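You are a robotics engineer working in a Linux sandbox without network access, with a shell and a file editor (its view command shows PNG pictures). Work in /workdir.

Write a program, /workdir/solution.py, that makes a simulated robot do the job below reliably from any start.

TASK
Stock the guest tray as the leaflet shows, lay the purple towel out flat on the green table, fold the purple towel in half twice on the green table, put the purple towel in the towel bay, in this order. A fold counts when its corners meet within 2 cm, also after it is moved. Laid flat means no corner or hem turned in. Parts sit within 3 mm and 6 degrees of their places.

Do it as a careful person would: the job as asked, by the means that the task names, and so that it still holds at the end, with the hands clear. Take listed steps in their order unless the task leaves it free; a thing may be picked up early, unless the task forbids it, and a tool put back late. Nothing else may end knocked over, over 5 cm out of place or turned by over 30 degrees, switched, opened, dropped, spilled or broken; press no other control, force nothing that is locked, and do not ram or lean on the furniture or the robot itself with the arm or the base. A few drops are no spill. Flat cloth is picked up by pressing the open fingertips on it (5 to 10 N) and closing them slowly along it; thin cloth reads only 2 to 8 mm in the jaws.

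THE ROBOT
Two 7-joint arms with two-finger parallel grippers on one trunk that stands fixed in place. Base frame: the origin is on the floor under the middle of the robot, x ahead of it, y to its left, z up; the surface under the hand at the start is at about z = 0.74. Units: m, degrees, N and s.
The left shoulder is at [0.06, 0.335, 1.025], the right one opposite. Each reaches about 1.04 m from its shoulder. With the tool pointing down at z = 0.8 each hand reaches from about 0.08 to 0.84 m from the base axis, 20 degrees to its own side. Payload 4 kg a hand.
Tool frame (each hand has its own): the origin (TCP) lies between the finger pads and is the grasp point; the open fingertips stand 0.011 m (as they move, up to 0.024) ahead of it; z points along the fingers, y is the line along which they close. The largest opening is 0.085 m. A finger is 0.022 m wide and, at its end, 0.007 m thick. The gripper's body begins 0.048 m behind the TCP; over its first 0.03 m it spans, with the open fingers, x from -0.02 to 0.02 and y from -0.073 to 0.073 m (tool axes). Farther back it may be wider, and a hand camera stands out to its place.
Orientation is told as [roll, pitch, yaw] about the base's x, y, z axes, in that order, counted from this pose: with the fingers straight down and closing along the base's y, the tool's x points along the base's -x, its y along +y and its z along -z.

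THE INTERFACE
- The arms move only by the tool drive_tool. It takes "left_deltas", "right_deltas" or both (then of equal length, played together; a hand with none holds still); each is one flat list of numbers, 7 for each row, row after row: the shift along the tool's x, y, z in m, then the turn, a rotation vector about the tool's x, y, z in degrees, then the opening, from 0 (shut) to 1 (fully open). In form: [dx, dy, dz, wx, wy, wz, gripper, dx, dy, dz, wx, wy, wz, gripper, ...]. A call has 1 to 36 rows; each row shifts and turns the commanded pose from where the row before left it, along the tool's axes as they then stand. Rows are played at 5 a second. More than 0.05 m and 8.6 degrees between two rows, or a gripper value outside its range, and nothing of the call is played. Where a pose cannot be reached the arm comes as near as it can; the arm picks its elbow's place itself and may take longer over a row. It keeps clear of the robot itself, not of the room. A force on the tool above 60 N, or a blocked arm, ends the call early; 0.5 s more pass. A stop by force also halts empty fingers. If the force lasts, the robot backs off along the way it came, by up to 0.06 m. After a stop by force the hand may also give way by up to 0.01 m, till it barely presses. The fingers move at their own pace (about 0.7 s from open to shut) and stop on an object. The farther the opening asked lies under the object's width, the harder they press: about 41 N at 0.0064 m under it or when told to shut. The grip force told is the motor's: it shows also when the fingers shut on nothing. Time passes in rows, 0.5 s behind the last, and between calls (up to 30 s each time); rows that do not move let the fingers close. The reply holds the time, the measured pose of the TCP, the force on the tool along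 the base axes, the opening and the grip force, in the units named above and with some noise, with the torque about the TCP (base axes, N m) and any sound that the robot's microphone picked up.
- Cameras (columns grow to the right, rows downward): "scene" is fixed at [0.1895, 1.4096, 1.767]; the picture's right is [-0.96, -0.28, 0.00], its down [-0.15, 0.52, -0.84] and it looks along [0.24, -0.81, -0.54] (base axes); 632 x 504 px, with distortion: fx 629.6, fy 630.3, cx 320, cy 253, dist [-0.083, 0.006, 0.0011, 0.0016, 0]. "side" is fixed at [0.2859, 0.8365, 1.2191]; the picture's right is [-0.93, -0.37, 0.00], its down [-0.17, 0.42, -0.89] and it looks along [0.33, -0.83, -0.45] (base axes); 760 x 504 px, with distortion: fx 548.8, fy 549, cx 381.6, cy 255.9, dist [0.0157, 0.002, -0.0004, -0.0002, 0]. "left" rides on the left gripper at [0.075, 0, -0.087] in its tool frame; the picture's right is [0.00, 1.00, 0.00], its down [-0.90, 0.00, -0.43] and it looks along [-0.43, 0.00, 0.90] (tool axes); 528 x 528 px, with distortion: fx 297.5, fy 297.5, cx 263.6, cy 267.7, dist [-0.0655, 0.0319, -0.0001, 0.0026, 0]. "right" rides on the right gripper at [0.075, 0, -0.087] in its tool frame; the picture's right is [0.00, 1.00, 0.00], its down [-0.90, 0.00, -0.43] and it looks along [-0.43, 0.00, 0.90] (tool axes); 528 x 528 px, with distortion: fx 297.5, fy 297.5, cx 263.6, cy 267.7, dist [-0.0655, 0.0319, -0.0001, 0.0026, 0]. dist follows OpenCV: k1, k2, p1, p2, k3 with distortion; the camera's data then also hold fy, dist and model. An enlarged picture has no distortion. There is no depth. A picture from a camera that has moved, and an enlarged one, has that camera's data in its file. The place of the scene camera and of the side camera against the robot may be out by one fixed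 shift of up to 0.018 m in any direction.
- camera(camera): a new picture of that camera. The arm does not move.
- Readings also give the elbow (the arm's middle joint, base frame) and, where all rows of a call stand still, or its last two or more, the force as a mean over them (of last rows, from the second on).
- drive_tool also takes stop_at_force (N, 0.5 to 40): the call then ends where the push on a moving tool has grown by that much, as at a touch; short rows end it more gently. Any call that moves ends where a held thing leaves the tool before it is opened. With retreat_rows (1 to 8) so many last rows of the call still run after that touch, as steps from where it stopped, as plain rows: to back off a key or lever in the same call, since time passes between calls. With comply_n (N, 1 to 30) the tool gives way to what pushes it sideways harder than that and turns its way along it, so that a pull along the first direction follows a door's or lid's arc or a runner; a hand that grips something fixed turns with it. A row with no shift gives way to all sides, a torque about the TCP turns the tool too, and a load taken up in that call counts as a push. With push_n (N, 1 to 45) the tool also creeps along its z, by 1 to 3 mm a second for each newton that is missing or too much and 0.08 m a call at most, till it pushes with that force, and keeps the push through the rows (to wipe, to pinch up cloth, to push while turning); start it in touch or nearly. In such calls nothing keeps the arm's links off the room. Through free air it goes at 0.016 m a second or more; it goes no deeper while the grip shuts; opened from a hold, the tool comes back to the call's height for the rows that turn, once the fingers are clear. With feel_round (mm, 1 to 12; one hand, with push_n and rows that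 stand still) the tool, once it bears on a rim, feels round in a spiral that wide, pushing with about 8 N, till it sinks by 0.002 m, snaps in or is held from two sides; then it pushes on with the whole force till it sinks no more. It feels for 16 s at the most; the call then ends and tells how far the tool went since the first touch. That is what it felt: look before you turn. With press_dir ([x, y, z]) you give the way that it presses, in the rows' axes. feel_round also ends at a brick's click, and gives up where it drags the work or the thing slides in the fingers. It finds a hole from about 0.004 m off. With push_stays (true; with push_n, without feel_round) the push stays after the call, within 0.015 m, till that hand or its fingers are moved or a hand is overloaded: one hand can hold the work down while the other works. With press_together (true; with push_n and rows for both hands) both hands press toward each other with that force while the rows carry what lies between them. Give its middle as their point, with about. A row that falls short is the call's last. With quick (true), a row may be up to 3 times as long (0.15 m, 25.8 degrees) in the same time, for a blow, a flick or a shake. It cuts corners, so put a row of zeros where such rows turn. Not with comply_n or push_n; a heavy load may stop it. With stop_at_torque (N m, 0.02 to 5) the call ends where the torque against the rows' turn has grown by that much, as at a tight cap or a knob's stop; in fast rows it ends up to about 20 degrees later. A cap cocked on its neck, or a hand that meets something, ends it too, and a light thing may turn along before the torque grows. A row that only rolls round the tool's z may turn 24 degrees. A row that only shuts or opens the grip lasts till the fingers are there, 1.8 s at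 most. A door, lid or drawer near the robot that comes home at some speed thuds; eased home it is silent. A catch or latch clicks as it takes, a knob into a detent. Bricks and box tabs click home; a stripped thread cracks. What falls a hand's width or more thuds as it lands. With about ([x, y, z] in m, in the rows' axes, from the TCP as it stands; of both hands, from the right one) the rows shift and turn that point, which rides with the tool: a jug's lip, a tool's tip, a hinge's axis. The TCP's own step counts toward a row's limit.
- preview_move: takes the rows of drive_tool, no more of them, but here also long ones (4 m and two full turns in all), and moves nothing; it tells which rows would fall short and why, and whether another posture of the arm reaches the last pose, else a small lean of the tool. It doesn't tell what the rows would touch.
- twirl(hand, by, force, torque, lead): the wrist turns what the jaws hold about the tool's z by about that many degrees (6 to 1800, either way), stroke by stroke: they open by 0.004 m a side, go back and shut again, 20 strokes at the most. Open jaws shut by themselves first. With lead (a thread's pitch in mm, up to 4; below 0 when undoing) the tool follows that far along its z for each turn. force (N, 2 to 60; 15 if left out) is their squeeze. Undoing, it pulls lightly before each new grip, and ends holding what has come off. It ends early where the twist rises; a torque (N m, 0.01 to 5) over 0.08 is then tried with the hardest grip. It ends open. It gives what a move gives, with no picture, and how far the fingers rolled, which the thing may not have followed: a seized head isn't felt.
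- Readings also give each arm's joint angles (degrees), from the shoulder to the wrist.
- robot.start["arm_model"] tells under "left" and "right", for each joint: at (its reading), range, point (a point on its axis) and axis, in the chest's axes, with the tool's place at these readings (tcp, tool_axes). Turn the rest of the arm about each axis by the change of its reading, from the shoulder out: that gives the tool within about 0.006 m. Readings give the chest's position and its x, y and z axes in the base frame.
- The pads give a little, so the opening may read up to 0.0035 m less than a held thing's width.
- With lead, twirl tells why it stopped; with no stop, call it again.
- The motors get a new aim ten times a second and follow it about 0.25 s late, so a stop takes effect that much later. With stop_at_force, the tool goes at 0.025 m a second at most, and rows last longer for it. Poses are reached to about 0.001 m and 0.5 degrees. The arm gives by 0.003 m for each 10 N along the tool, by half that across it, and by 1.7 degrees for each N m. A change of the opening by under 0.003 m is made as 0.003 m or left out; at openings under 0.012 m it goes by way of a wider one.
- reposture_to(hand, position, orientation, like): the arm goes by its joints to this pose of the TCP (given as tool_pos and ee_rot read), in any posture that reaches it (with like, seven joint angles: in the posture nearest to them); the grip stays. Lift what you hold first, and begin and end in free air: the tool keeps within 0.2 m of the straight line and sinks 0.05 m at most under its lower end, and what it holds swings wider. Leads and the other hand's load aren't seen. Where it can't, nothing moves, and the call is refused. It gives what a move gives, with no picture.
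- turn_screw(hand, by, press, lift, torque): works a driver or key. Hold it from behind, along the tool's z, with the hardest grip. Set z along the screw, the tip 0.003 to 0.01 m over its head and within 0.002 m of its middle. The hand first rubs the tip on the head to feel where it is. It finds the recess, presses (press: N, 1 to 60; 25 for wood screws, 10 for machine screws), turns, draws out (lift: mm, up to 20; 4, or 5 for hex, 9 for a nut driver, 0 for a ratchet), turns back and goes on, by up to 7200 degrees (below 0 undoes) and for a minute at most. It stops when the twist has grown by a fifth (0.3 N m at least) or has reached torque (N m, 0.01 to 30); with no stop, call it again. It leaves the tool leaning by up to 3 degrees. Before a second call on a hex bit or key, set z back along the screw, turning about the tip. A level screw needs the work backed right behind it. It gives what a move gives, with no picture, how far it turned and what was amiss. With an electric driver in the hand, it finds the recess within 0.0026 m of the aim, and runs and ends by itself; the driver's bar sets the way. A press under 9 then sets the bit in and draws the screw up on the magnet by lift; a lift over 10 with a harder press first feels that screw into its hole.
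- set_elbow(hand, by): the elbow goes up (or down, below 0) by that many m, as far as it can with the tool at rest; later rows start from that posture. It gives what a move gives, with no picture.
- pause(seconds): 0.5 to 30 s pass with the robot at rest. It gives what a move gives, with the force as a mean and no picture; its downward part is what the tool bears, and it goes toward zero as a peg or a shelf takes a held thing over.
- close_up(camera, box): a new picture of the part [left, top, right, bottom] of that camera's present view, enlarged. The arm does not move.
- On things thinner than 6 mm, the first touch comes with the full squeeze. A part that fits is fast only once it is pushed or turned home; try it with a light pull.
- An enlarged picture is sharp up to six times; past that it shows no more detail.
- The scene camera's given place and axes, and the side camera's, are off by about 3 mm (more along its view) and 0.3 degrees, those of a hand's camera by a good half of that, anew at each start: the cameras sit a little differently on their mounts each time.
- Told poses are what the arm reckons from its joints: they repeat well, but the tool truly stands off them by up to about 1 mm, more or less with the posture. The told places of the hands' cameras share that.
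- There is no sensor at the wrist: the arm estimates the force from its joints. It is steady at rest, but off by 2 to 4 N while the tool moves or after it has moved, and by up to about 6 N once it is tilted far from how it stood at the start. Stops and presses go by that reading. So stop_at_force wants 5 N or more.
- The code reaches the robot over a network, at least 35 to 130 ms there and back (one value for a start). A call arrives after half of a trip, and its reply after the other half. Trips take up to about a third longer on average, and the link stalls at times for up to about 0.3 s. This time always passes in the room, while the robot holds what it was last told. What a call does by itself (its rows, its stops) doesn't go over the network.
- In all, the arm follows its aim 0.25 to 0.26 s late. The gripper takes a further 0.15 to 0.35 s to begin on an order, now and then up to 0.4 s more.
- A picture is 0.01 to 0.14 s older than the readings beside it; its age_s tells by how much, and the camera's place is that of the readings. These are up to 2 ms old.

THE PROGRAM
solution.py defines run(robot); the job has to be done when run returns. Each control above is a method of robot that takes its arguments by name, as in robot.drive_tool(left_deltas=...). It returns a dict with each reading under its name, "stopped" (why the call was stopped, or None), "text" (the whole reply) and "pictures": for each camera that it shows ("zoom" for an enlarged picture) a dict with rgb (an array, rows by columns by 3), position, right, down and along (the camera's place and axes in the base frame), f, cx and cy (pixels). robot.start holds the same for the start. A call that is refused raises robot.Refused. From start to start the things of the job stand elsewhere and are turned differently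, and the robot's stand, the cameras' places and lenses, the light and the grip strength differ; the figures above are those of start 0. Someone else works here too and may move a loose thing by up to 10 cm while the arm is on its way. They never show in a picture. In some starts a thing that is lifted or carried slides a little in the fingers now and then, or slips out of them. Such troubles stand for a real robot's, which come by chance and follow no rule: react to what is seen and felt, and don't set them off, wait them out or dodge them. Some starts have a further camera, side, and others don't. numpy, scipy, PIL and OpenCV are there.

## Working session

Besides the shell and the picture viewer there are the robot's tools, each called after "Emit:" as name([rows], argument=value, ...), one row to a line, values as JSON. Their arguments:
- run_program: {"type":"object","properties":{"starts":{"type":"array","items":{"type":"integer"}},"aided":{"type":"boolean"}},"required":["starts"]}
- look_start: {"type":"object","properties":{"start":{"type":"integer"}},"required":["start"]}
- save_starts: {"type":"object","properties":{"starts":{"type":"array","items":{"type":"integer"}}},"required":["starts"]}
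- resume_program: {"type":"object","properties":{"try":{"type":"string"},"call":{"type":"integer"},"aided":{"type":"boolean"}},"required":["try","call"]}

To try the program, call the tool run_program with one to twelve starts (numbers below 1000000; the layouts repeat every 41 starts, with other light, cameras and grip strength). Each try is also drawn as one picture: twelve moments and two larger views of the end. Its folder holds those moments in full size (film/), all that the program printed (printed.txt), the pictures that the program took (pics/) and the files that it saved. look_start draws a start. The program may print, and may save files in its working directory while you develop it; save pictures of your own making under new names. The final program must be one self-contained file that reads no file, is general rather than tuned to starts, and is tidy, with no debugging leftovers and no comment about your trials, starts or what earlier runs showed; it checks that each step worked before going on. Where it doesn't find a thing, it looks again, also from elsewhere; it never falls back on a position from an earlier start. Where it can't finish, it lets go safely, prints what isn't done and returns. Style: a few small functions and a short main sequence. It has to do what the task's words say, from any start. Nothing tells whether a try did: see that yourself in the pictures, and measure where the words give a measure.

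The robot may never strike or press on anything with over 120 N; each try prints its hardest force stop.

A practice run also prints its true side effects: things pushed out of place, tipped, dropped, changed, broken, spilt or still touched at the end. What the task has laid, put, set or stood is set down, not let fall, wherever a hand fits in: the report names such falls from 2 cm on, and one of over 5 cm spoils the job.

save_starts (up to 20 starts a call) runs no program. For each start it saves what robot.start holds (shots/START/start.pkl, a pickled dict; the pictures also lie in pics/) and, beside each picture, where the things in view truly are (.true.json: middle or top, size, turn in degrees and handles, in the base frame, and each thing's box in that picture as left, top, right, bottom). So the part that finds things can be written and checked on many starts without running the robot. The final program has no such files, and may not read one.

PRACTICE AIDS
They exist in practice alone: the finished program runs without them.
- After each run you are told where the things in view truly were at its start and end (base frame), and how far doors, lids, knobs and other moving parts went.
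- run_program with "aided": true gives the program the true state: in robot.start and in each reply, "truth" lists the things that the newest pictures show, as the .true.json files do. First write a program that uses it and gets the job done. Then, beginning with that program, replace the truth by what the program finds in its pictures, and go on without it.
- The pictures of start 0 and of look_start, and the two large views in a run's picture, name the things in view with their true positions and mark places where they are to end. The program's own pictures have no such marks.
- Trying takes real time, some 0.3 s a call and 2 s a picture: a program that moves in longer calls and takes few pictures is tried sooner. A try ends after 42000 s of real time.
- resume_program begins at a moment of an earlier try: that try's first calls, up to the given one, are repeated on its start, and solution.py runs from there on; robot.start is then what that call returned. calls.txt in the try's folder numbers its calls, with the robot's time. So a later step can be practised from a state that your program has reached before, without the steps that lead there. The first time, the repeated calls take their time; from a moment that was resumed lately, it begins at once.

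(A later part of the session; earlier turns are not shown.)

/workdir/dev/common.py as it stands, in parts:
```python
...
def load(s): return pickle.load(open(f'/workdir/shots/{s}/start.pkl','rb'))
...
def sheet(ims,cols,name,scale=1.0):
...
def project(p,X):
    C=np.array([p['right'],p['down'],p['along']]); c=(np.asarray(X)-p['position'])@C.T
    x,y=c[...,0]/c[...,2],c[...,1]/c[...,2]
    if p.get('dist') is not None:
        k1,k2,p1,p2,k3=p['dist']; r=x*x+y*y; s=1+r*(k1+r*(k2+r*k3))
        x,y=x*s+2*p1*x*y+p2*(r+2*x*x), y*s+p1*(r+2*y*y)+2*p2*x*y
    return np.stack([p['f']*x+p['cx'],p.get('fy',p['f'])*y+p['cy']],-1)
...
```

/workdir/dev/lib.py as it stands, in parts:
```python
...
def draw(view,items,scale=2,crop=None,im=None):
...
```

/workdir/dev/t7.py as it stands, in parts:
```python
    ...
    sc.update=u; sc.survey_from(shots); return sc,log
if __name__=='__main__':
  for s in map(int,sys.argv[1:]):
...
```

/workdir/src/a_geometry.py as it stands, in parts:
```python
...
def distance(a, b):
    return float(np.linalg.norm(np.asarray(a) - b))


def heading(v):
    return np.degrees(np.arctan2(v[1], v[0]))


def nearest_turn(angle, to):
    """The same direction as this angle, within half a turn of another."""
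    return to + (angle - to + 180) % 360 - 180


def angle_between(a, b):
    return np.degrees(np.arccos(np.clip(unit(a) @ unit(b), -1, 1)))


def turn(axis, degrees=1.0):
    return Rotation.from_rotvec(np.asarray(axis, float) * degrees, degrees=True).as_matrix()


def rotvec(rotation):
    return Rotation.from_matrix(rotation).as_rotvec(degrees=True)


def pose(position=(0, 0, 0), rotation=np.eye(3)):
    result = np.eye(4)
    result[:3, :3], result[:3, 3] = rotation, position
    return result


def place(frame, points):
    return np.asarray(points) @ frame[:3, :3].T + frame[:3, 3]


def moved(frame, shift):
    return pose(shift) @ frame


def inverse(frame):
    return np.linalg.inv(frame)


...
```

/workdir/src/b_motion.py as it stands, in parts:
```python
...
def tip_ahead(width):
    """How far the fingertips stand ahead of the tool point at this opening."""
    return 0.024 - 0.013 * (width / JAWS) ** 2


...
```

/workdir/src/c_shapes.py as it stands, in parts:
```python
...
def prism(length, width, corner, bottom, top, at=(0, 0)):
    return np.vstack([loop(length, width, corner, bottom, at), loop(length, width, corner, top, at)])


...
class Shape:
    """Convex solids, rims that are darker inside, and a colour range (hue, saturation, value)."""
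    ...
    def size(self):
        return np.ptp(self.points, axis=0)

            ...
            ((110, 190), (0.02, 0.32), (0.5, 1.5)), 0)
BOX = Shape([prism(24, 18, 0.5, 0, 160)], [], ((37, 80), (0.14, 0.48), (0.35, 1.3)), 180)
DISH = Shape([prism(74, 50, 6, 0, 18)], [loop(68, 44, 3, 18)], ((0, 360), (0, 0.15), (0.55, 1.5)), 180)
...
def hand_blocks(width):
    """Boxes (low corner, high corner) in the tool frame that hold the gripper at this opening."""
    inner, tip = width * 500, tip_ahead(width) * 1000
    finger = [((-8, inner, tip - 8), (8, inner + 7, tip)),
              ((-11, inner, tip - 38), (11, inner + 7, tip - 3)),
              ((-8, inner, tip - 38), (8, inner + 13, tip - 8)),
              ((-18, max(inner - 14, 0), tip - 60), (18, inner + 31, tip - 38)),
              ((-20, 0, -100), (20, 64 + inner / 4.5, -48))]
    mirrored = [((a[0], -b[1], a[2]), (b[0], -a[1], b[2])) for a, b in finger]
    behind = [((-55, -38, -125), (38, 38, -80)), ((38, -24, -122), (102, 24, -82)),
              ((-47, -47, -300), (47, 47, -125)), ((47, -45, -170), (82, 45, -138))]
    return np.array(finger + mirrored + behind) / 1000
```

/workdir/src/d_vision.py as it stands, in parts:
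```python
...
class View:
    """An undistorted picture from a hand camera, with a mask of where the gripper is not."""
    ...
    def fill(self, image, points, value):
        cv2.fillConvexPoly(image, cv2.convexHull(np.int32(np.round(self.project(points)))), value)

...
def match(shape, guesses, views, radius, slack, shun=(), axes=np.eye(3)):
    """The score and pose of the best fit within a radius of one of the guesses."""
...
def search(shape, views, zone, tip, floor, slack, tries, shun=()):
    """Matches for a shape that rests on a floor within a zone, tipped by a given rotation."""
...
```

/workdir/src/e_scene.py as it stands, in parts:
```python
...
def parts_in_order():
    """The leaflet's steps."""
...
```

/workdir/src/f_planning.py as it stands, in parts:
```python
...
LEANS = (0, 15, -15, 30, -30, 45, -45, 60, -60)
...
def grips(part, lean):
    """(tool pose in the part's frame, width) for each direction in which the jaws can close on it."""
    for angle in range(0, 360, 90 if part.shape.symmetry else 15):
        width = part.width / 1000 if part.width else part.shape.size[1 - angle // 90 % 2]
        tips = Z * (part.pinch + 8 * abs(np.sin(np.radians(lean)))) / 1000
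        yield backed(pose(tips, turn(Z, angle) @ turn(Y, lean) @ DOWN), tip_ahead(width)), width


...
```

```bash
cd /workdir && ls runs/014_start0/ && cat dev/common.py | head -60 && cat > dev/kv.py <<'EOF'
# contact sheet of kept views: python3 dev/kv.py out.png scale file...
import sys; exec(open('/workdir/dev/lib.py').read())
def kept(f):
    d=pickle.load(open(f,'rb')); v=View.__new__(View)
    v.rgb=np.float32(d['rgb'])/200; v.position=d['position']; v.matrix=d['matrix']; h,w=v.rgb.shape[:2]
    v.free=np.unpackbits(d['free'])[:h*w].reshape(h,w)
    return v,[(globals()[n],T) for n,T in d['items']],d
if __name__=='__main__':
    out=sys.argv[1]; sc=float(sys.argv[2]); ims=[]
    for f in sys.argv[3:]:
        v,items,d=kept(f); im=draw(v,items,sc); cv2.putText(im,f.split('/',1)[1][:40],(4,14),0,0.45,(255,255,0),1); ims.append(im)
    n=min(len(ims),int(1700//ims[0].shape[1]))
    while len(ims)%n: ims.append(ims[0]*0)
    cv2.imwrite(out,np.vstack([np.hstack(ims[i:i+n]) for i in range(0,len(ims),n)])[...,::-1])
EOF
python3 dev/kv.py view/a.png 1.5 runs/014_start0/v066* runs/014_start0/v076*
```

```text
calls.txt
film
film.png
pics
printed.txt
solution.py
v014_cup_close.pkl
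v019_cup_relay.pkl
v024_cup_close.pkl
v029_cup_seat.pkl
v035_cup_check.pkl
v038_lid_close.pkl
v043_lid_relay.pkl
v048_lid_close.pkl
v053_lid_seat.pkl
v058_lid_check.pkl
v061_toothbrushbox_close.pkl
v066_toothbrushbox_relay.pkl
v071_toothbrushbox_close.pkl
v076_toothbrushbox_seat.pkl
v078_toothbrushbox_seat.pkl
v080_toothbrushbox_seat.pkl
v085_toothbrushbox_check.pkl
v101_toothbrushbox_close.pkl
v103_toothbrushbox_close.pkl
v108_toothbrushbox_relay.pkl
v113_toothbrushbox_close.pkl
v115_toothbrushbox_close.pkl
import pickle, json, glob, os, numpy as np, cv2
def load(s): return pickle.load(open(f'/workdir/shots/{s}/start.pkl','rb'))
def truth(s):
    out={}
    for f in sorted(glob.glob(f'/workdir/shots/{s}/pics/*.true.json')):
        for t in json.load(open(f))['things']:
            key=(t['name'],tuple(t.get('centre',t.get('top',[]))))
            out[key]=t
    return list(out.values())
def sheet(ims,cols,name,scale=1.0):
    h=max(i.shape[0] for i in ims); w=max(i.shape[1] for i in ims)
    rows=(len(ims)+cols-1)//cols
    S=np.zeros((rows*h,cols*w,3),np.uint8)
    for k,i in enumerate(ims):
        if i.ndim==2: i=np.dstack([i]*3)
        S[k//cols*h:k//cols*h+i.shape[0],k%cols*w:k%cols*w+i.shape[1]]=i
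    if scale!=1: S=cv2.resize(S,None,fx=scale,fy=scale,interpolation=cv2.INTER_AREA)
    cv2.imwrite(name,S[:,:,::-1])
def label(im,s):
    im=np.ascontiguousarray(im).copy()
    cv2.putText(im,str(s),(5,22),cv2.FONT_HERSHEY_SIMPLEX,0.7,(255,0,0),2)
    return im
def project(p,X):
    C=np.array([p['right'],p['down'],p['along']]); c=(np.asarray(X)-p['position'])@C.T
    x,y=c[...,0]/c[...,2],c[...,1]/c[...,2]
    if p.get('dist') is not None:
        k1,k2,p1,p2,k3=p['dist']; r=x*x+y*y; s=1+r*(k1+r*(k2+r*k3))
        x,y=x*s+2*p1*x*y+p2*(r+2*x*x), y*s+p1*(r+2*y*y)+2*p2*x*y
    return np.stack([p['f']*x+p['cx'],p.get('fy',p['f'])*y+p['cy']],-1)
def rect(p,o,ex,ey,xs,ys):
    U,V=np.meshgrid(xs,ys); X=np.asarray(o)+U[...,None]*np.asarray(ex)+V[...,None]*np.asarray(ey)
    uv=project(p,X).astype(np.float32)
    return cv2.remap(p['rgb'],uv[...,0],uv[...,1],cv2.INTER_CUBIC)
def grid(im,xs,ys,step):
    im=np.ascontiguousarray(im)
    for g in np.arange(np.ceil(min(xs)/step),max(xs)/step)*step:
        x=int(np.argmin(abs(xs-g))); im[::4,x]=(255,255,0); cv2.putText(im,'%d'%round(g*1000),(x,12),0,0.4,(255,0,0),1)
    for g in np.arange(np.ceil(min(ys)/step),max(ys)/step)*step:
        y=int(np.argmin(abs(ys-g))); im[y,::4]=(255,255,0); cv2.putText(im,'%d'%round(g*1000),(0,y),0,0.4,(255,0,0),1)
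    return im
```

View /workdir/view/a.png

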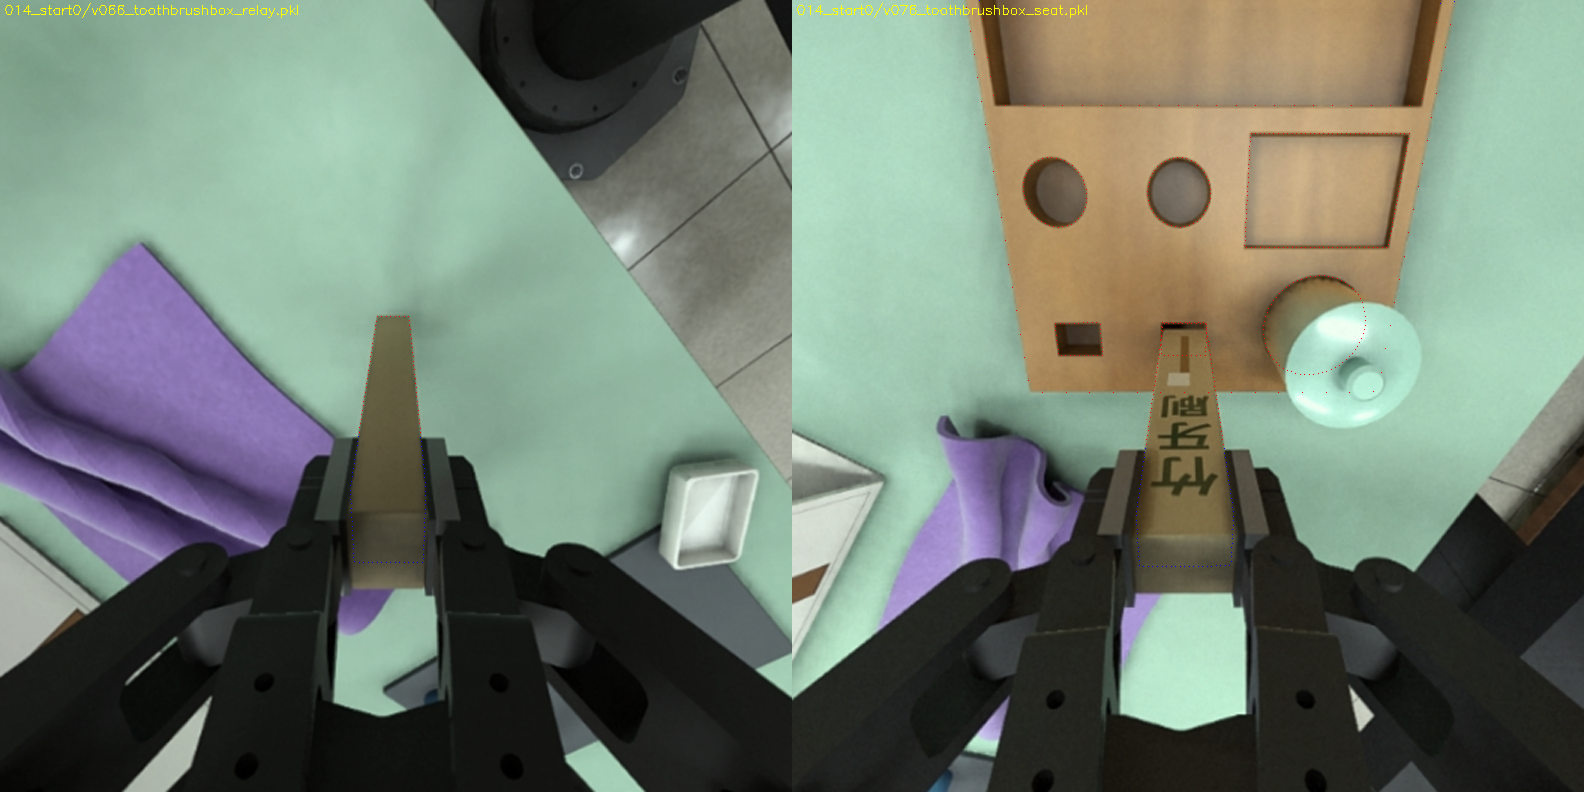

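```bash
cd /workdir && sed -n 26,36p runs/014_start0/calls.txt | cut -c1-400; python3 dev/kv.py view/a.png 1.6 runs/014_start0/v029* runs/014_start0/v035*  runs/014_start0/v053* runs/014_start0/v080*; ls runs/014_start0/pics | head
```

```text
26 44.3 s drive_tool
27 45.8 s drive_tool
28 49.9 s drive_tool
29 50.0 s camera
30 51.4 s drive_tool
31 53.6 s drive_tool
32 63.1 s drive_tool
33 64.3 s drive_tool
34 65.7 s drive_tool
35 65.9 s camera
36 66.1 s camera
000_left.json
000_left.png
000_right.json
000_right.png
000_scene.json
000_scene.png
000_side.json
000_side.png
005_left.json
005_left.png
```

View /workdir/view/a.png

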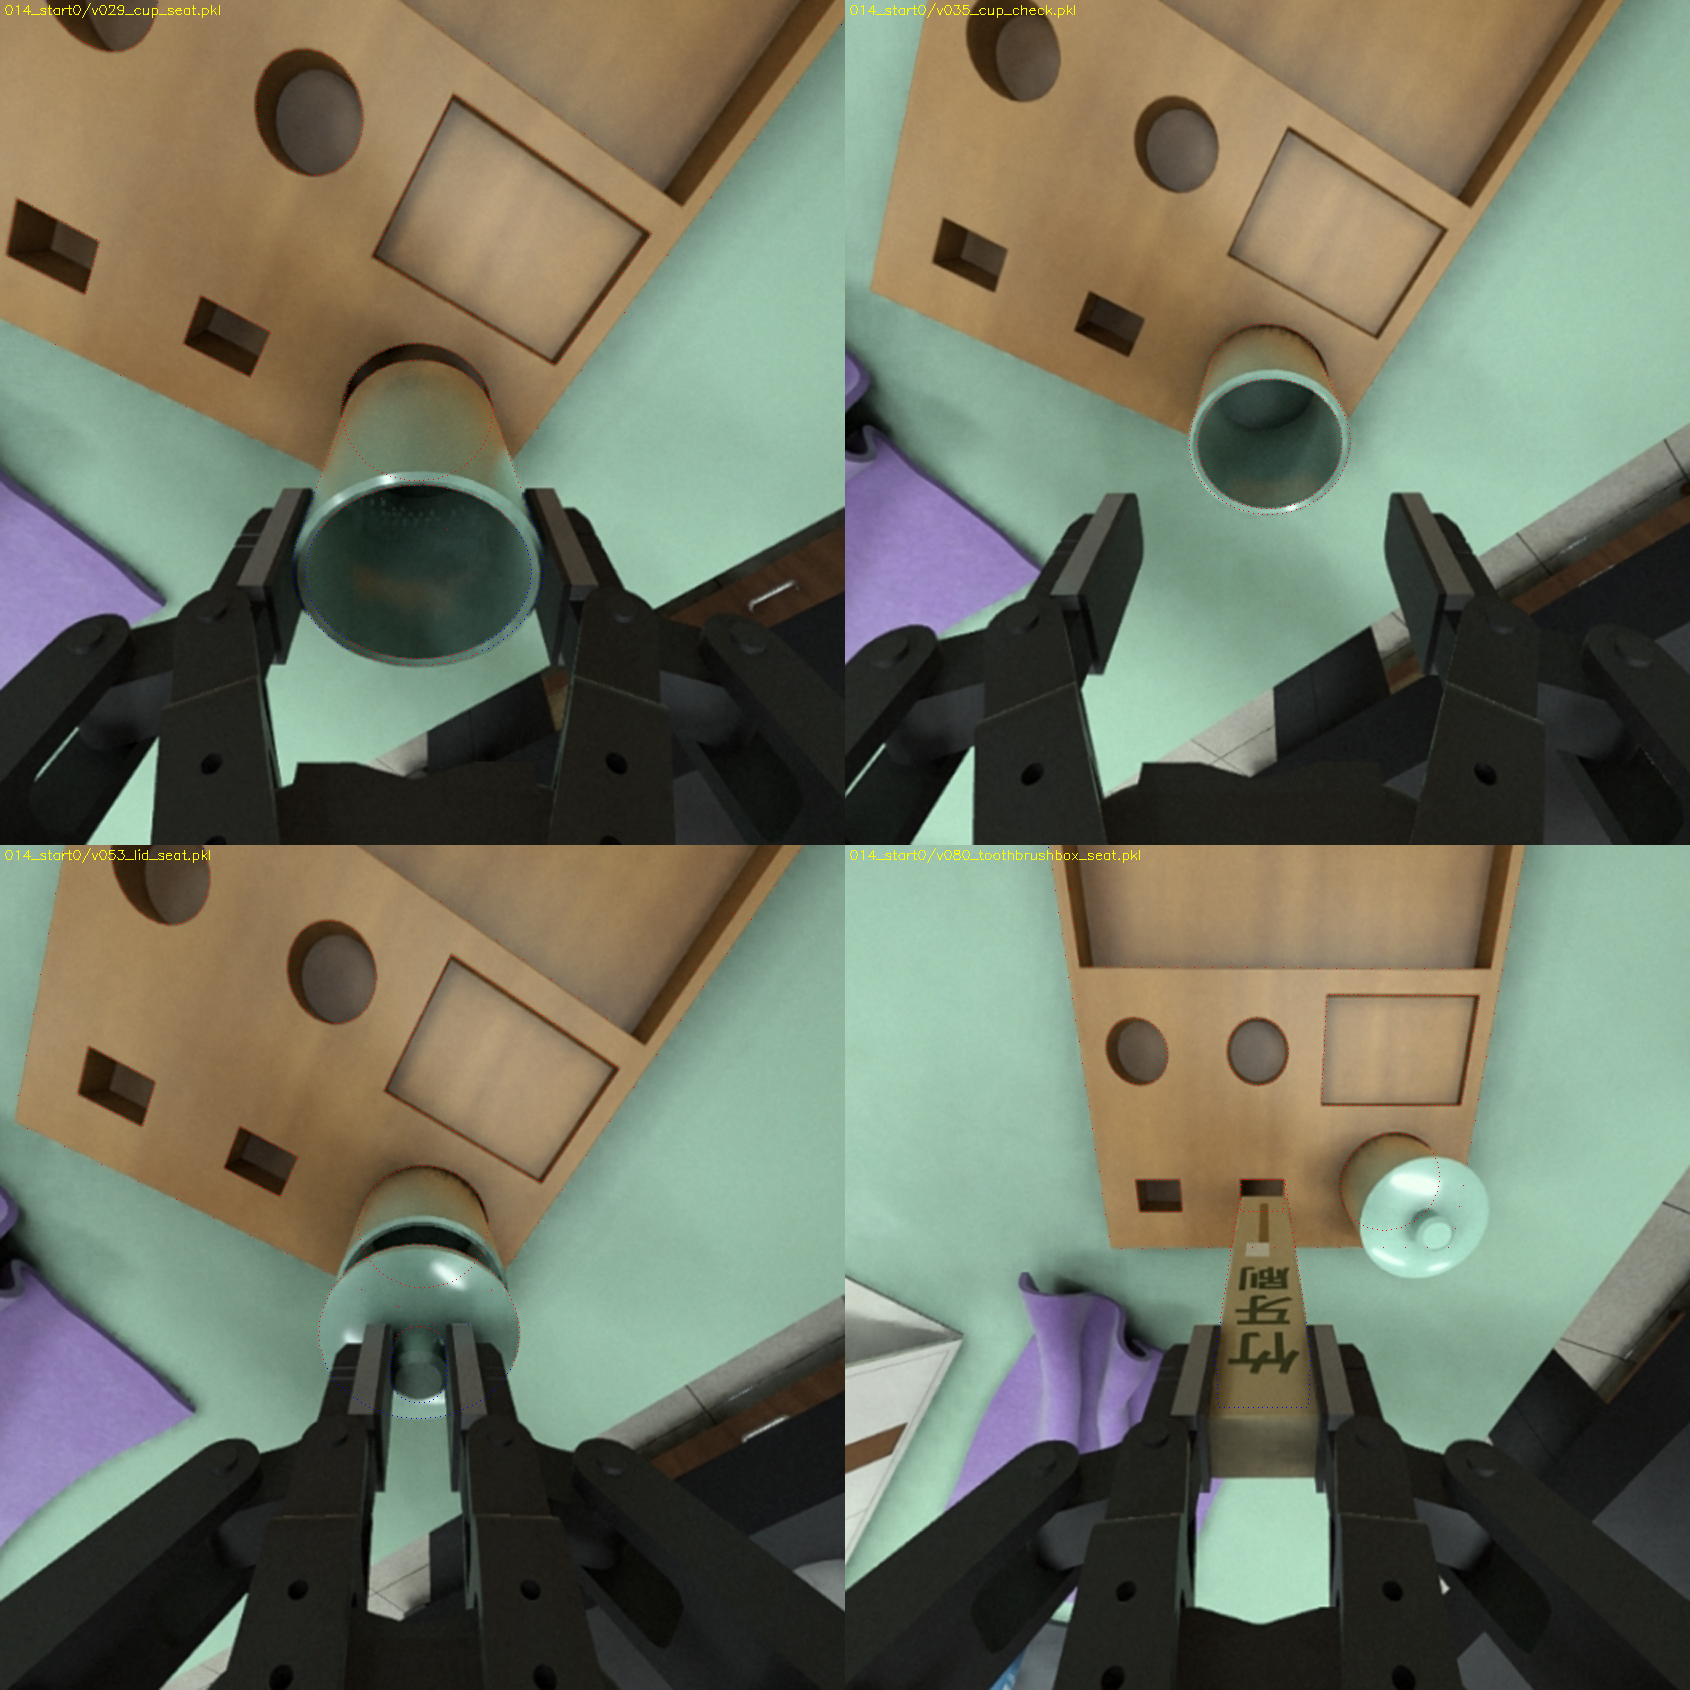

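```bash
cd /workdir && cat > dev/t10.py <<'EOF'
exec(open('/workdir/dev/kv.py').read().split("if __name__")[0])
def shade(width):
    inner, tip = width * 500, tip_ahead(width) * 1000
    box=lambda a,b: np.array(list(itertools.product(*zip(a,b))))
    S=[box((-11,inner,tip-38),(11,inner+7,tip)), box((-8,inner,tip-38),(8,inner+13,tip-8)),
       np.vstack([box((-18,inner-1,tip-48),(18,inner+31,tip-38)), box((-20,13,-100),(20,64+inner/4.5,-55))]),
       box((-20,0,-100),(20,64+inner/4.5,-48))]
    return [s*(1,k,1)/1000 for s in S for k in (1,-1)]
ims=[]
for f,w in [('v029*',56),('v035*',65),('v053*',15),('v080*',24),('v066*',18),('v014*',72)]:
    f=glob.glob('runs/014_start0/'+f)[0]; v,items,d=kept(f)
    tool=min(d['tools'].values(),key=lambda T:distance(T[:3,3],v.position))
    m=np.ones(v.rgb.shape[:2],np.uint8)
    for s in shade(w/1000): v.fill(m,place(tool,s),0)
    im=np.uint8(np.clip(v.rgb**0.6,0,1)*255); cs,_=cv2.findContours(m,cv2.RETR_LIST,cv2.CHAIN_APPROX_NONE); cv2.drawContours(im,cs,-1,(255,0,0),1)
    ims.append(im[250:])
sheet(ims,2,'view/a.png',1.5)
EOF
python3 dev/t10.py
```

```text
(no output)
```

View /workdir/view/a.png

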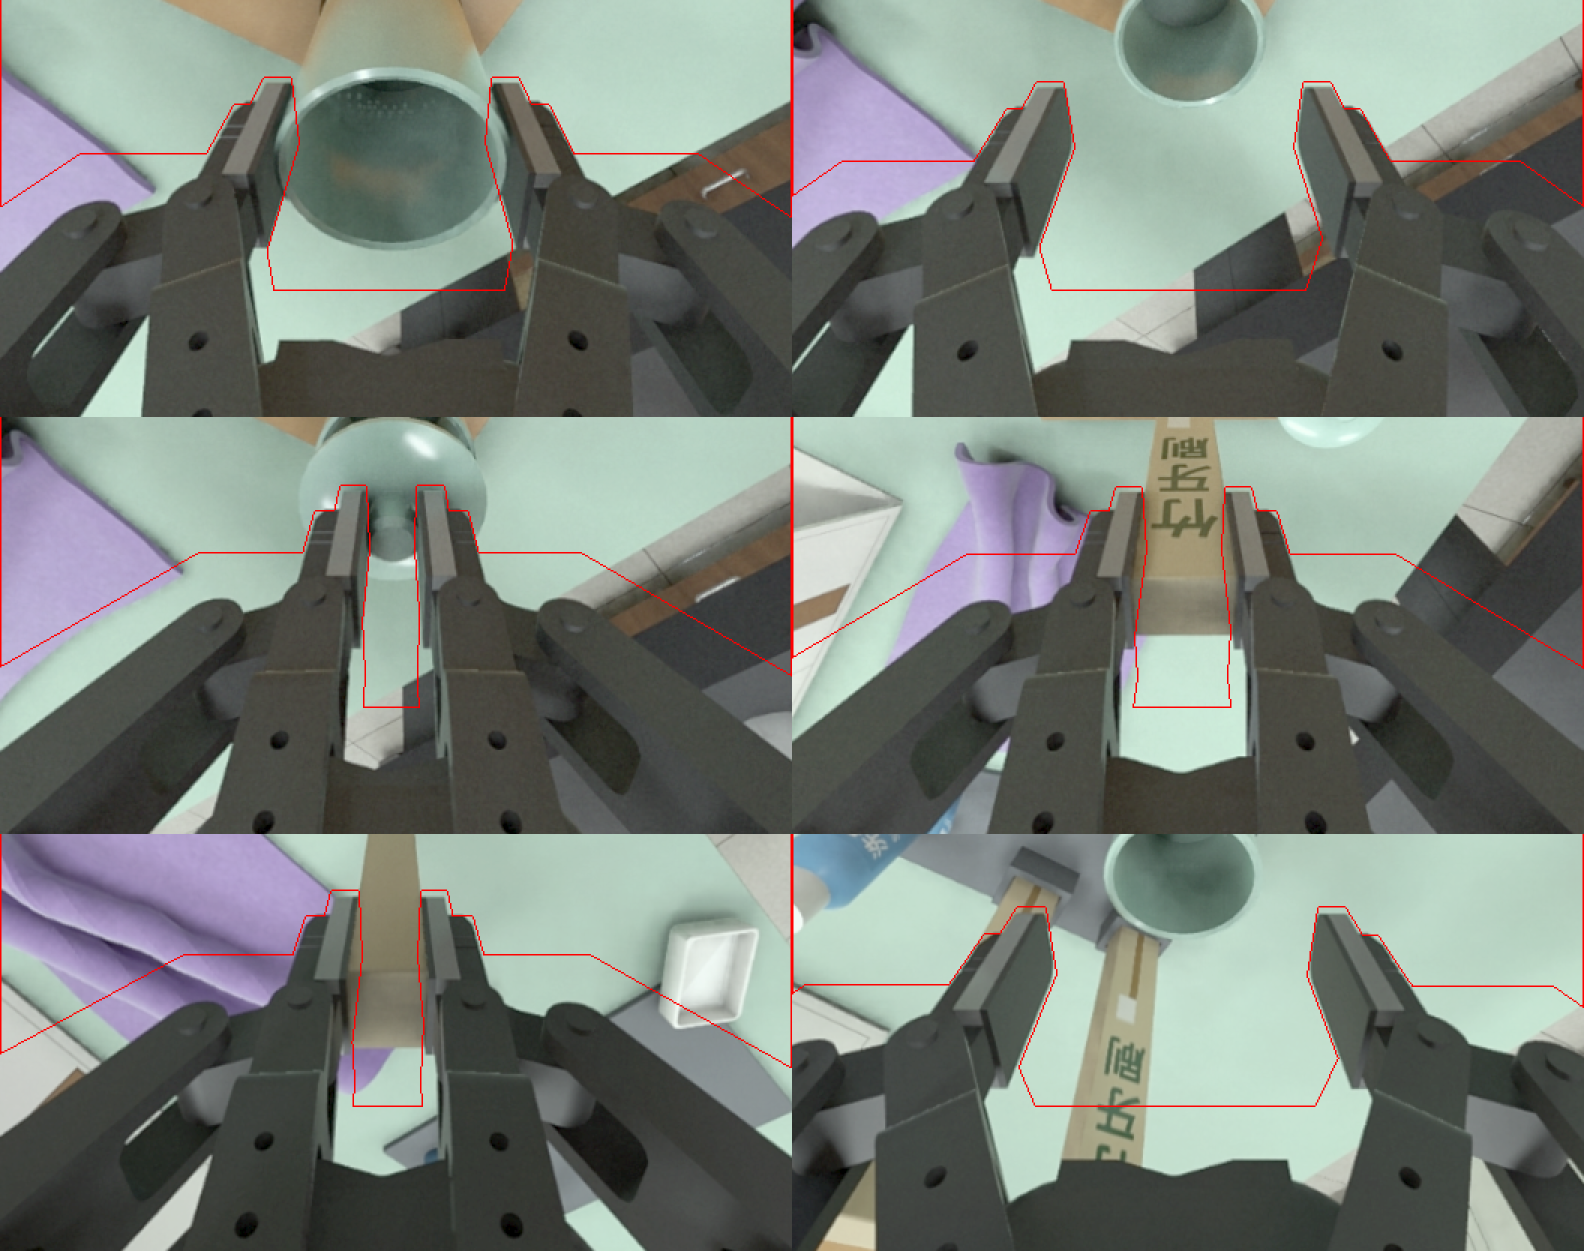

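```bash
cd /workdir && python3 - <<'EOF'
import re
p='src/c_shapes.py'; s=open(p).read()
s=s.replace("max(inner - 14, 0)","max(inner - 1, 0)")
s=s.replace("BOX = Shape([prism(24, 18, 0.5, 0, 160)], [],","BOX = Shape([prism(24, 18, 0.5, 0, 160), prism(24, 18, 0.5, 159.9, 160)], [],")
open(p,'w').write(s)
EOF
cat > dev/t11.py <<'EOF'
exec(open('/workdir/dev/kv.py').read().split("if __name__")[0])
PARTS={p.shape.size.tobytes():p for p in parts_in_order()}
def remask(v,tool,w):
    v.free=np.ones(v.rgb.shape[:2],np.uint8)
    for b in hand_blocks(w)[:10]: v.fill(v.free,place(tool,np.array(list(itertools.product(*b.T)))),0)
    v.free=cv2.erode(v.free,np.ones((5,5),np.uint8),borderValue=0)
for run in sorted(glob.glob('runs/014_start*')):
  txt=open(run+'/printed.txt').read().split('\n')
  for f in sorted(glob.glob(run+'/v*_relay.pkl')+glob.glob(run+'/v*_seat.pkl')):
    n=int(f.split('/')[-1][1:4]); v,items,d=kept(f); shape=items[0][0]
    g=[l for l in txt if re.match(r'\[\d+',l) and int(l[1:].split()[0])<n and (' relay ' in l or '] seat ' in l)][-1]
    m=re.search(r'grip \[(.*)\] yaw (\S+) tilt (\S+)',g); pos=np.array(m[1].split(),float)/1000; 
    tool=min(d['tools'].values(),key=lambda T:distance(T[:3,3],v.position)); part=PARTS[shape.size.tobytes()]
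    best=min(((distance(gr[:3,3],pos)*1000+abs(nearest_turn(heading(gr[:3,0]),float(m[2]))-float(m[2]))+abs(angle_between(gr[:3,2],Z)-float(m[3])),gr,w) for lean in LEANS for gr,w in grips(part,lean)),key=lambda t:t[0])
    _,grip,w=best; remask(v,tool,w)
    axes,expected=tool[:3,:3],tool@inverse(grip)
    score, frame = match(shape, [expected], [v], 0.003, (2, 0.6, 0.5, 0.4, 0.6, 0.5), axes=axes)
    slid = [moved(tool @ pose(rotation=turn(Y, angle)) @ inverse(grip), -Z * drop) for angle in range(-15, 16, 5) for drop in (0, 0.004, 0.008, 0.012)]
    s2, f2 = match(shape, slid, [v], 0.008, (4, 0.6, 3, 0.5, 4, 0.5), axes=axes)
    def sh(F): return '%s rot %s'%(np.round((F[:3,3]-expected[:3,3])@axes*1000,1),np.round(rotvec(F[:3,:3]@expected[:3,:3].T)@axes,1))
    print(f[9:45].ljust(36),'%.2f'%score,sh(frame).ljust(44),'%.2f'%s2,sh(f2))
EOF
sed -i '1a import re' dev/t11.py; python3 dev/t11.py
```

```text
start0/v019_cup_relay.pkl            0.79 [-0.2  0.  -1.8] rot [-0.2  0.2 -0. ]        0.79 [ 0.1 -0.  -2. ] rot [-0.2  0.3  0. ]
start0/v029_cup_seat.pkl             0.71 [ 0.7 -0.1 -0.5] rot [ 0.3 -0.1  0. ]        0.73 [ 0.8 -0.  -1. ] rot [-0.  -0.5 -0. ]
start0/v043_lid_relay.pkl            0.41 [ 0.  -0.9  0.1] rot [-0.1  0.  -0. ]        0.47 [ 3.1 -0.2  3.8] rot [ 0.  13.5 -0. ]
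start0/v053_lid_seat.pkl             0.53 [-0.1  0.2 -0.1] rot [ 0.  -0.3  0. ]        0.60 [-1.6  0.2 -0.4] rot [ 0.  -6.8 -0. ]
start0/v066_toothbrushbox_relay.pkl  0.71 [-0.5  0.1  0.2] rot [-0.1 -0.3 -0.1]        0.76 [-1.5  0.3  4.8] rot [-0.2  1.3 -0.1]
start0/v076_toothbrushbox_seat.pkl   0.77 [-0.5 -0.1  0.2] rot [-0.  -0.2 -0. ]        0.80 [-1.  -0.2  1.7] rot [0.2 0.2 0.1]
start0/v078_toothbrushbox_seat.pkl   0.77 [-0.6 -0.1  0.3] rot [-0.  -0.2 -0. ]        0.76 [ 3.1 -0.1  7.3] rot [ 0.1  4.4 -0. ]
start0/v080_toothbrushbox_seat.pkl   0.78 [-0.6 -0.3  0.3] rot [ 0.  -0.3 -0.1]        0.82 [-1.3 -0.4  2.5] rot [0.3 0.4 0. ]
start0/v108_toothbrushbox_relay.pkl  0.64 [7.  2.3 7.1] rot [ 0.   0.1 -0. ]           0.71 [17.3  2.7 12.2] rot [-0.1  4.3 -0.1]
start2/v019_cup_relay.pkl            0.78 [ 0.3  0.1 -0.6] rot [-0.2 -0.3  0. ]        0.78 [ 0.3  0.1 -0.7] rot [-0.2 -0.3  0. ]
start2/v029_cup_seat.pkl             0.71 [ 1.7  0.2 -1. ] rot [ 0.3  0.5 -0. ]        0.69 [ 2.   0.2 -1.5] rot [-0.   0.7 -0. ]
start2/v035_cup_seat.pkl             0.55 [-4.5 -0.2  0. ] rot [ 0.2 -0.4 -0. ]        0.64 [-11.5   0.8  -1.8] rot [  0.1 -10.4   0. ]
start2/v037_cup_seat.pkl             0.44 [-2.4 -1.3 -0.1] rot [-0.2 -0.1  0. ]        0.60 [-5.1 -0.6 -0.7] rot [ 0.6 -5.1  0. ]
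start2/v050_lid_relay.pkl            0.36 [ 0.1 -0.2 -0. ] rot [ 0.  -0.1 -0. ]        0.44 [-2.   0.1 -3.4] rot [ -0.  -14.7  -0. ]
start2/v060_lid_seat.pkl             0.70 [-0.7  0.2 -0. ] rot [ 0.1 -0.2 -0. ]        0.72 [-1.9  0.4  1.8] rot [ 0.  -1.9  0. ]
start2/v073_toothbrushbox_relay.pkl  0.71 [-1.3  0.6  0.2] rot [-0.2 -0.4  0. ]        0.79 [-2.5  1.   5. ] rot [-0.4  1.2  0.1]
start2/v083_toothbrushbox_seat.pkl   0.71 [-1.3  0.4  0. ] rot [-0.1  0.3  0. ]        0.76 [1.7 0.6 3.9] rot [-0.2  2.5 -0.1]
start2/v085_toothbrushbox_seat.pkl   0.72 [-1.4  0.7  0.1] rot [-0.2  0.2  0. ]        0.76 [-2.   1.   3.1] rot [-0.3  0.9  0.1]
start2/v087_toothbrushbox_seat.pkl   0.73 [-1.4  0.5  0.1] rot [-0.2  0.2  0. ]        0.76 [-1.9  0.6  3.1] rot [-0.2  0.9  0. ]
start2/v089_toothbrushbox_seat.pkl   0.74 [-1.5  0.7  0.1] rot [-0.2  0.2  0. ]        0.77 [-2.   0.9  3.1] rot [-0.3  0.9  0. ]
start2/v094_toothbrushbox_relay.pkl  0.66 [ 0.1 -0.2  0. ] rot [-0.1  0.2 -0. ]        0.83 [-1.5  0.3  6.1] rot [-0.1  1.4 -0.1]
start2/v115_toothbrushbox_seat.pkl   0.61 [2.8 0.3 0.1] rot [-0.3  0.1  0.1]           0.76 [-1.2  1.2  5.3] rot [-0.5  0.8  0.1]
start2/v117_toothbrushbox_seat.pkl   0.59 [2.7 0.3 0.1] rot [-0.3 -0.   0.1]           0.79 [4.5 0.9 5.2] rot [-0.3  3.   0.1]
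start2/v119_toothbrushbox_seat.pkl   0.54 [2.9 0.3 0. ] rot [-0.3  0.1  0.1]           0.80 [-1.8  1.2  5.5] rot [-0.4  0.7  0.1]
start2/v121_toothbrushbox_seat.pkl   0.60 [1.9 0.  0.1] rot [-0.2 -0.3  0. ]           0.80 [-1.5  0.9  5.6] rot [-0.3  0.8  0. ]
start2/v126_toothbrushbox_relay.pkl  0.65 [0.4 0.  0.1] rot [-0.3 -0.8 -0. ]           0.84 [-1.6  0.7  5.8] rot [-0.3  0.8 -0.1]
start2/v147_toothbrushbox_seat.pkl   0.56 [3.4 0.2 0. ] rot [-0.2  0.2  0. ]           0.77 [-1.1  1.   7.1] rot [-0.4  0.5  0.1]
start2/v149_toothbrushbox_seat.pkl   0.53 [ 3.2  0.  -0. ] rot [-0.2  0.1  0. ]        0.78 [-1.2  0.8  7.1] rot [-0.2  0.5  0.1]
start2/v151_toothbrushbox_seat.pkl   0.60 [0.5 0.3 0.1] rot [-0.3 -0.7  0. ]           0.81 [-1.5  0.9  7.3] rot [-0.4  0.5  0. ]
start2/v153_toothbrushbox_seat.pkl   0.58 [ 0.7 -0.1  0.1] rot [-0.1 -0.7 -0. ]        0.82 [-1.6  0.9  7.6] rot [-0.3  0.6 -0. ]
start2/v158_toothbrushbox_relay.pkl  0.63 [0.1 0.3 0. ] rot [-0.3 -0.8  0. ]           0.85 [-2.   1.   7.6] rot [-0.3  0.4  0. ]
start2/v179_toothbrushbox_seat.pkl   0.55 [ 3.  -0.4  0. ] rot [-0.1  0.1 -0.1]        0.79 [2.4 0.1 7.7] rot [-0.   2.  -0.1]
start2/v181_toothbrushbox_seat.pkl   0.58 [ 4.5 -0.4 -0. ] rot [-0.1  0.6 -0. ]        0.79 [-0.6  0.4  8.6] rot [-0.1  1.2 -0.1]
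start2/v183_toothbrushbox_seat.pkl   0.60 [ 1.7 -0.3  0. ] rot [-0.1 -0.3 -0. ]        0.84 [4.7 0.4 7.3] rot [-0.1  2.7 -0. ]
start2/v185_toothbrushbox_seat.pkl   0.60 [ 1.7 -0.4  0. ] rot [-0.  -0.3 -0. ]        0.82 [-0.1  0.   7.8] rot [0.1 1.1 0. ]
start5/v019_cup_relay.pkl            0.77 [-0.5  0.  -0.8] rot [-0.1  0.2 -0. ]        0.77 [-0.4  0.  -0.9] rot [-0.1  0.2 -0. ]
start5/v029_cup_seat.pkl             0.75 [1.  0.4 0.6] rot [-0.   0.3  0. ]           0.75 [1.  0.3 0.7] rot [-0.   0.4  0. ]
start5/v042_lid_relay.pkl            0.25 [-1.  -1.1  0.1] rot [-0. -0.  0.]           0.36 [-1.2 -0.1 -1.1] rot [ 0.  -4.6 -0. ]
start5/v052_lid_seat.pkl             0.41 [-1.7  0.8  0.1] rot [0.1 0.1 0. ]           0.56 [-1.2  0.2 -1. ] rot [ 0.  -4.3 -0. ]
start5/v054_lid_seat.pkl             0.60 [-0.8 -0.3 -0.4] rot [-0.1  0.1  0. ]        0.66 [-1.5 -0.  -1. ] rot [ 0.1 -5.9 -0. ]
start5/v067_toothbrushbox_relay.pkl  0.34 [ 0.4 -0.   0.3] rot [-0.   0.3 -0. ]        0.34 [0.5 0.1 1.8] rot [-0.1  1.  -0. ]
start5/v077_toothbrushbox_seat.pkl   0.72 [0.3 0.4 0.1] rot [-0.2  0.1 -0. ]           0.79 [-0.8  0.3  3.8] rot [-0.1  0.9 -0. ]
start5/v083_toothbrushbox_seat.pkl   0.77 [-2.6  0.8 -0.1] rot [-0.1  0.5  0.1]        0.67 [-0.8  1.  17.3] rot [-0.2  0.5  0. ]
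start5/v085_toothbrushbox_seat.pkl   0.72 [-3.7  0.9 -0.4] rot [-0.1 -0.1 -0. ]        0.71 [-1.3  1.  16.8] rot [-0.2  0.3  0. ]
start5/v087_toothbrushbox_seat.pkl   0.73 [-3.6  0.8 -0.4] rot [-0.1  0.  -0. ]        0.78 [1.7 0.9 0.5] rot [-0.2  2.5  0.1]
start7/v019_cup_relay.pkl            0.80 [-1.3 -0.1  0.3] rot [ 0.1 -0.2 -0. ]        0.80 [-1.4 -0.1  0.3] rot [ 0.1 -0.2 -0. ]
start7/v029_cup_seat.pkl             0.87 [ 2.8 -0.3  3.2] rot [0.1 0.6 0.1]           0.89 [ 2.3 -0.6  4. ] rot [0.4 0.6 0.1]
start7/v045_lid_relay.pkl            0.35 [-2.9 -1.8 -1.8] rot [ 0. -0.  0.]           0.54 [-12.2   0.5  10.5] rot [-0.  -9.1  0. ]
start7/v055_lid_seat.pkl             0.83 [-1.4 -0.1 -1.3] rot [0.  0.3 0. ]           0.83 [-1.  -0.1 -1.9] rot [0.  0.9 0. ]
start7/v057_lid_seat.pkl             0.79 [-1.6 -0.3 -1.1] rot [-0.   0.3 -0. ]        0.81 [-1.2 -0.3 -1.6] rot [-0.1  1.4 -0. ]
start7/v070_toothbrushbox_relay.pkl  0.78 [-0.3 -0.6  0.3] rot [ 0.1 -0.1 -0.1]        0.85 [-1.3 -1.   3.9] rot [ 0.4  1.1 -0.1]
start7/v080_toothbrushbox_seat.pkl   0.90 [0.3 1.  0.1] rot [-0.3  0.6  0.3]           0.90 [0.2 1.2 0.8] rot [-0.4  0.9  0.3]
start7/v082_toothbrushbox_seat.pkl   0.87 [0.  1.3 0.7] rot [-0.4  0.8  0.3]           0.88 [0.1 1.4 1.2] rot [-0.5  1.1  0.3]
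start7/v084_toothbrushbox_seat.pkl   0.72 [-0.   1.2  0.2] rot [-0.4  0.5  0.2]        0.79 [-1.5  1.5 11.6] rot [-0.5 -1.3  0.1]
start7/v086_toothbrushbox_seat.pkl   0.88 [0.4 1.1 0.2] rot [-0.3  0.7  0.2]           0.89 [0.4 1.3 1. ] rot [-0.5  1.   0.2]
start7/v091_toothbrushbox_relay.pkl  0.78 [-1.7 -0.1  0.3] rot [ 0.1  0.  -0. ]        0.91 [ 0.1 -0.1  4.5] rot [0.1 0.4 0.1]
start7/v114_toothbrushbox_seat.pkl   0.85 [-0.9 -0.3  0. ] rot [ 0.   0.4 -0. ]        0.82 [-1.1 -0.6  2.3] rot [ 0.2  1.3 -0.1]
start7/v116_toothbrushbox_seat.pkl   0.75 [-0.7 -0.2  0.3] rot [ 0.   0.1 -0. ]        0.76 [-0.9 -0.4  2.2] rot [ 0.1  1.2 -0.1]
start7/v130_toothbrushbox_relay.pkl  0.78 [1.9 0.3 0.2] rot [-0.1  0.5  0. ]           0.81 [1.9 0.3 0.9] rot [-0.1  0.9  0. ]
start7/v140_toothbrushbox_seat.pkl   0.61 [-2.3 -1.6  0.5] rot [ 0.6  0.9 -0.2]        0.68 [-3.9 -2.2 10.9] rot [ 0.8 -1.3 -0.2]
start7/v142_toothbrushbox_seat.pkl   0.62 [-2.2 -1.5  0.7] rot [ 0.5  1.  -0.2]        0.71 [-3.7 -2.  10.9] rot [ 0.7 -1.2 -0.2]
```

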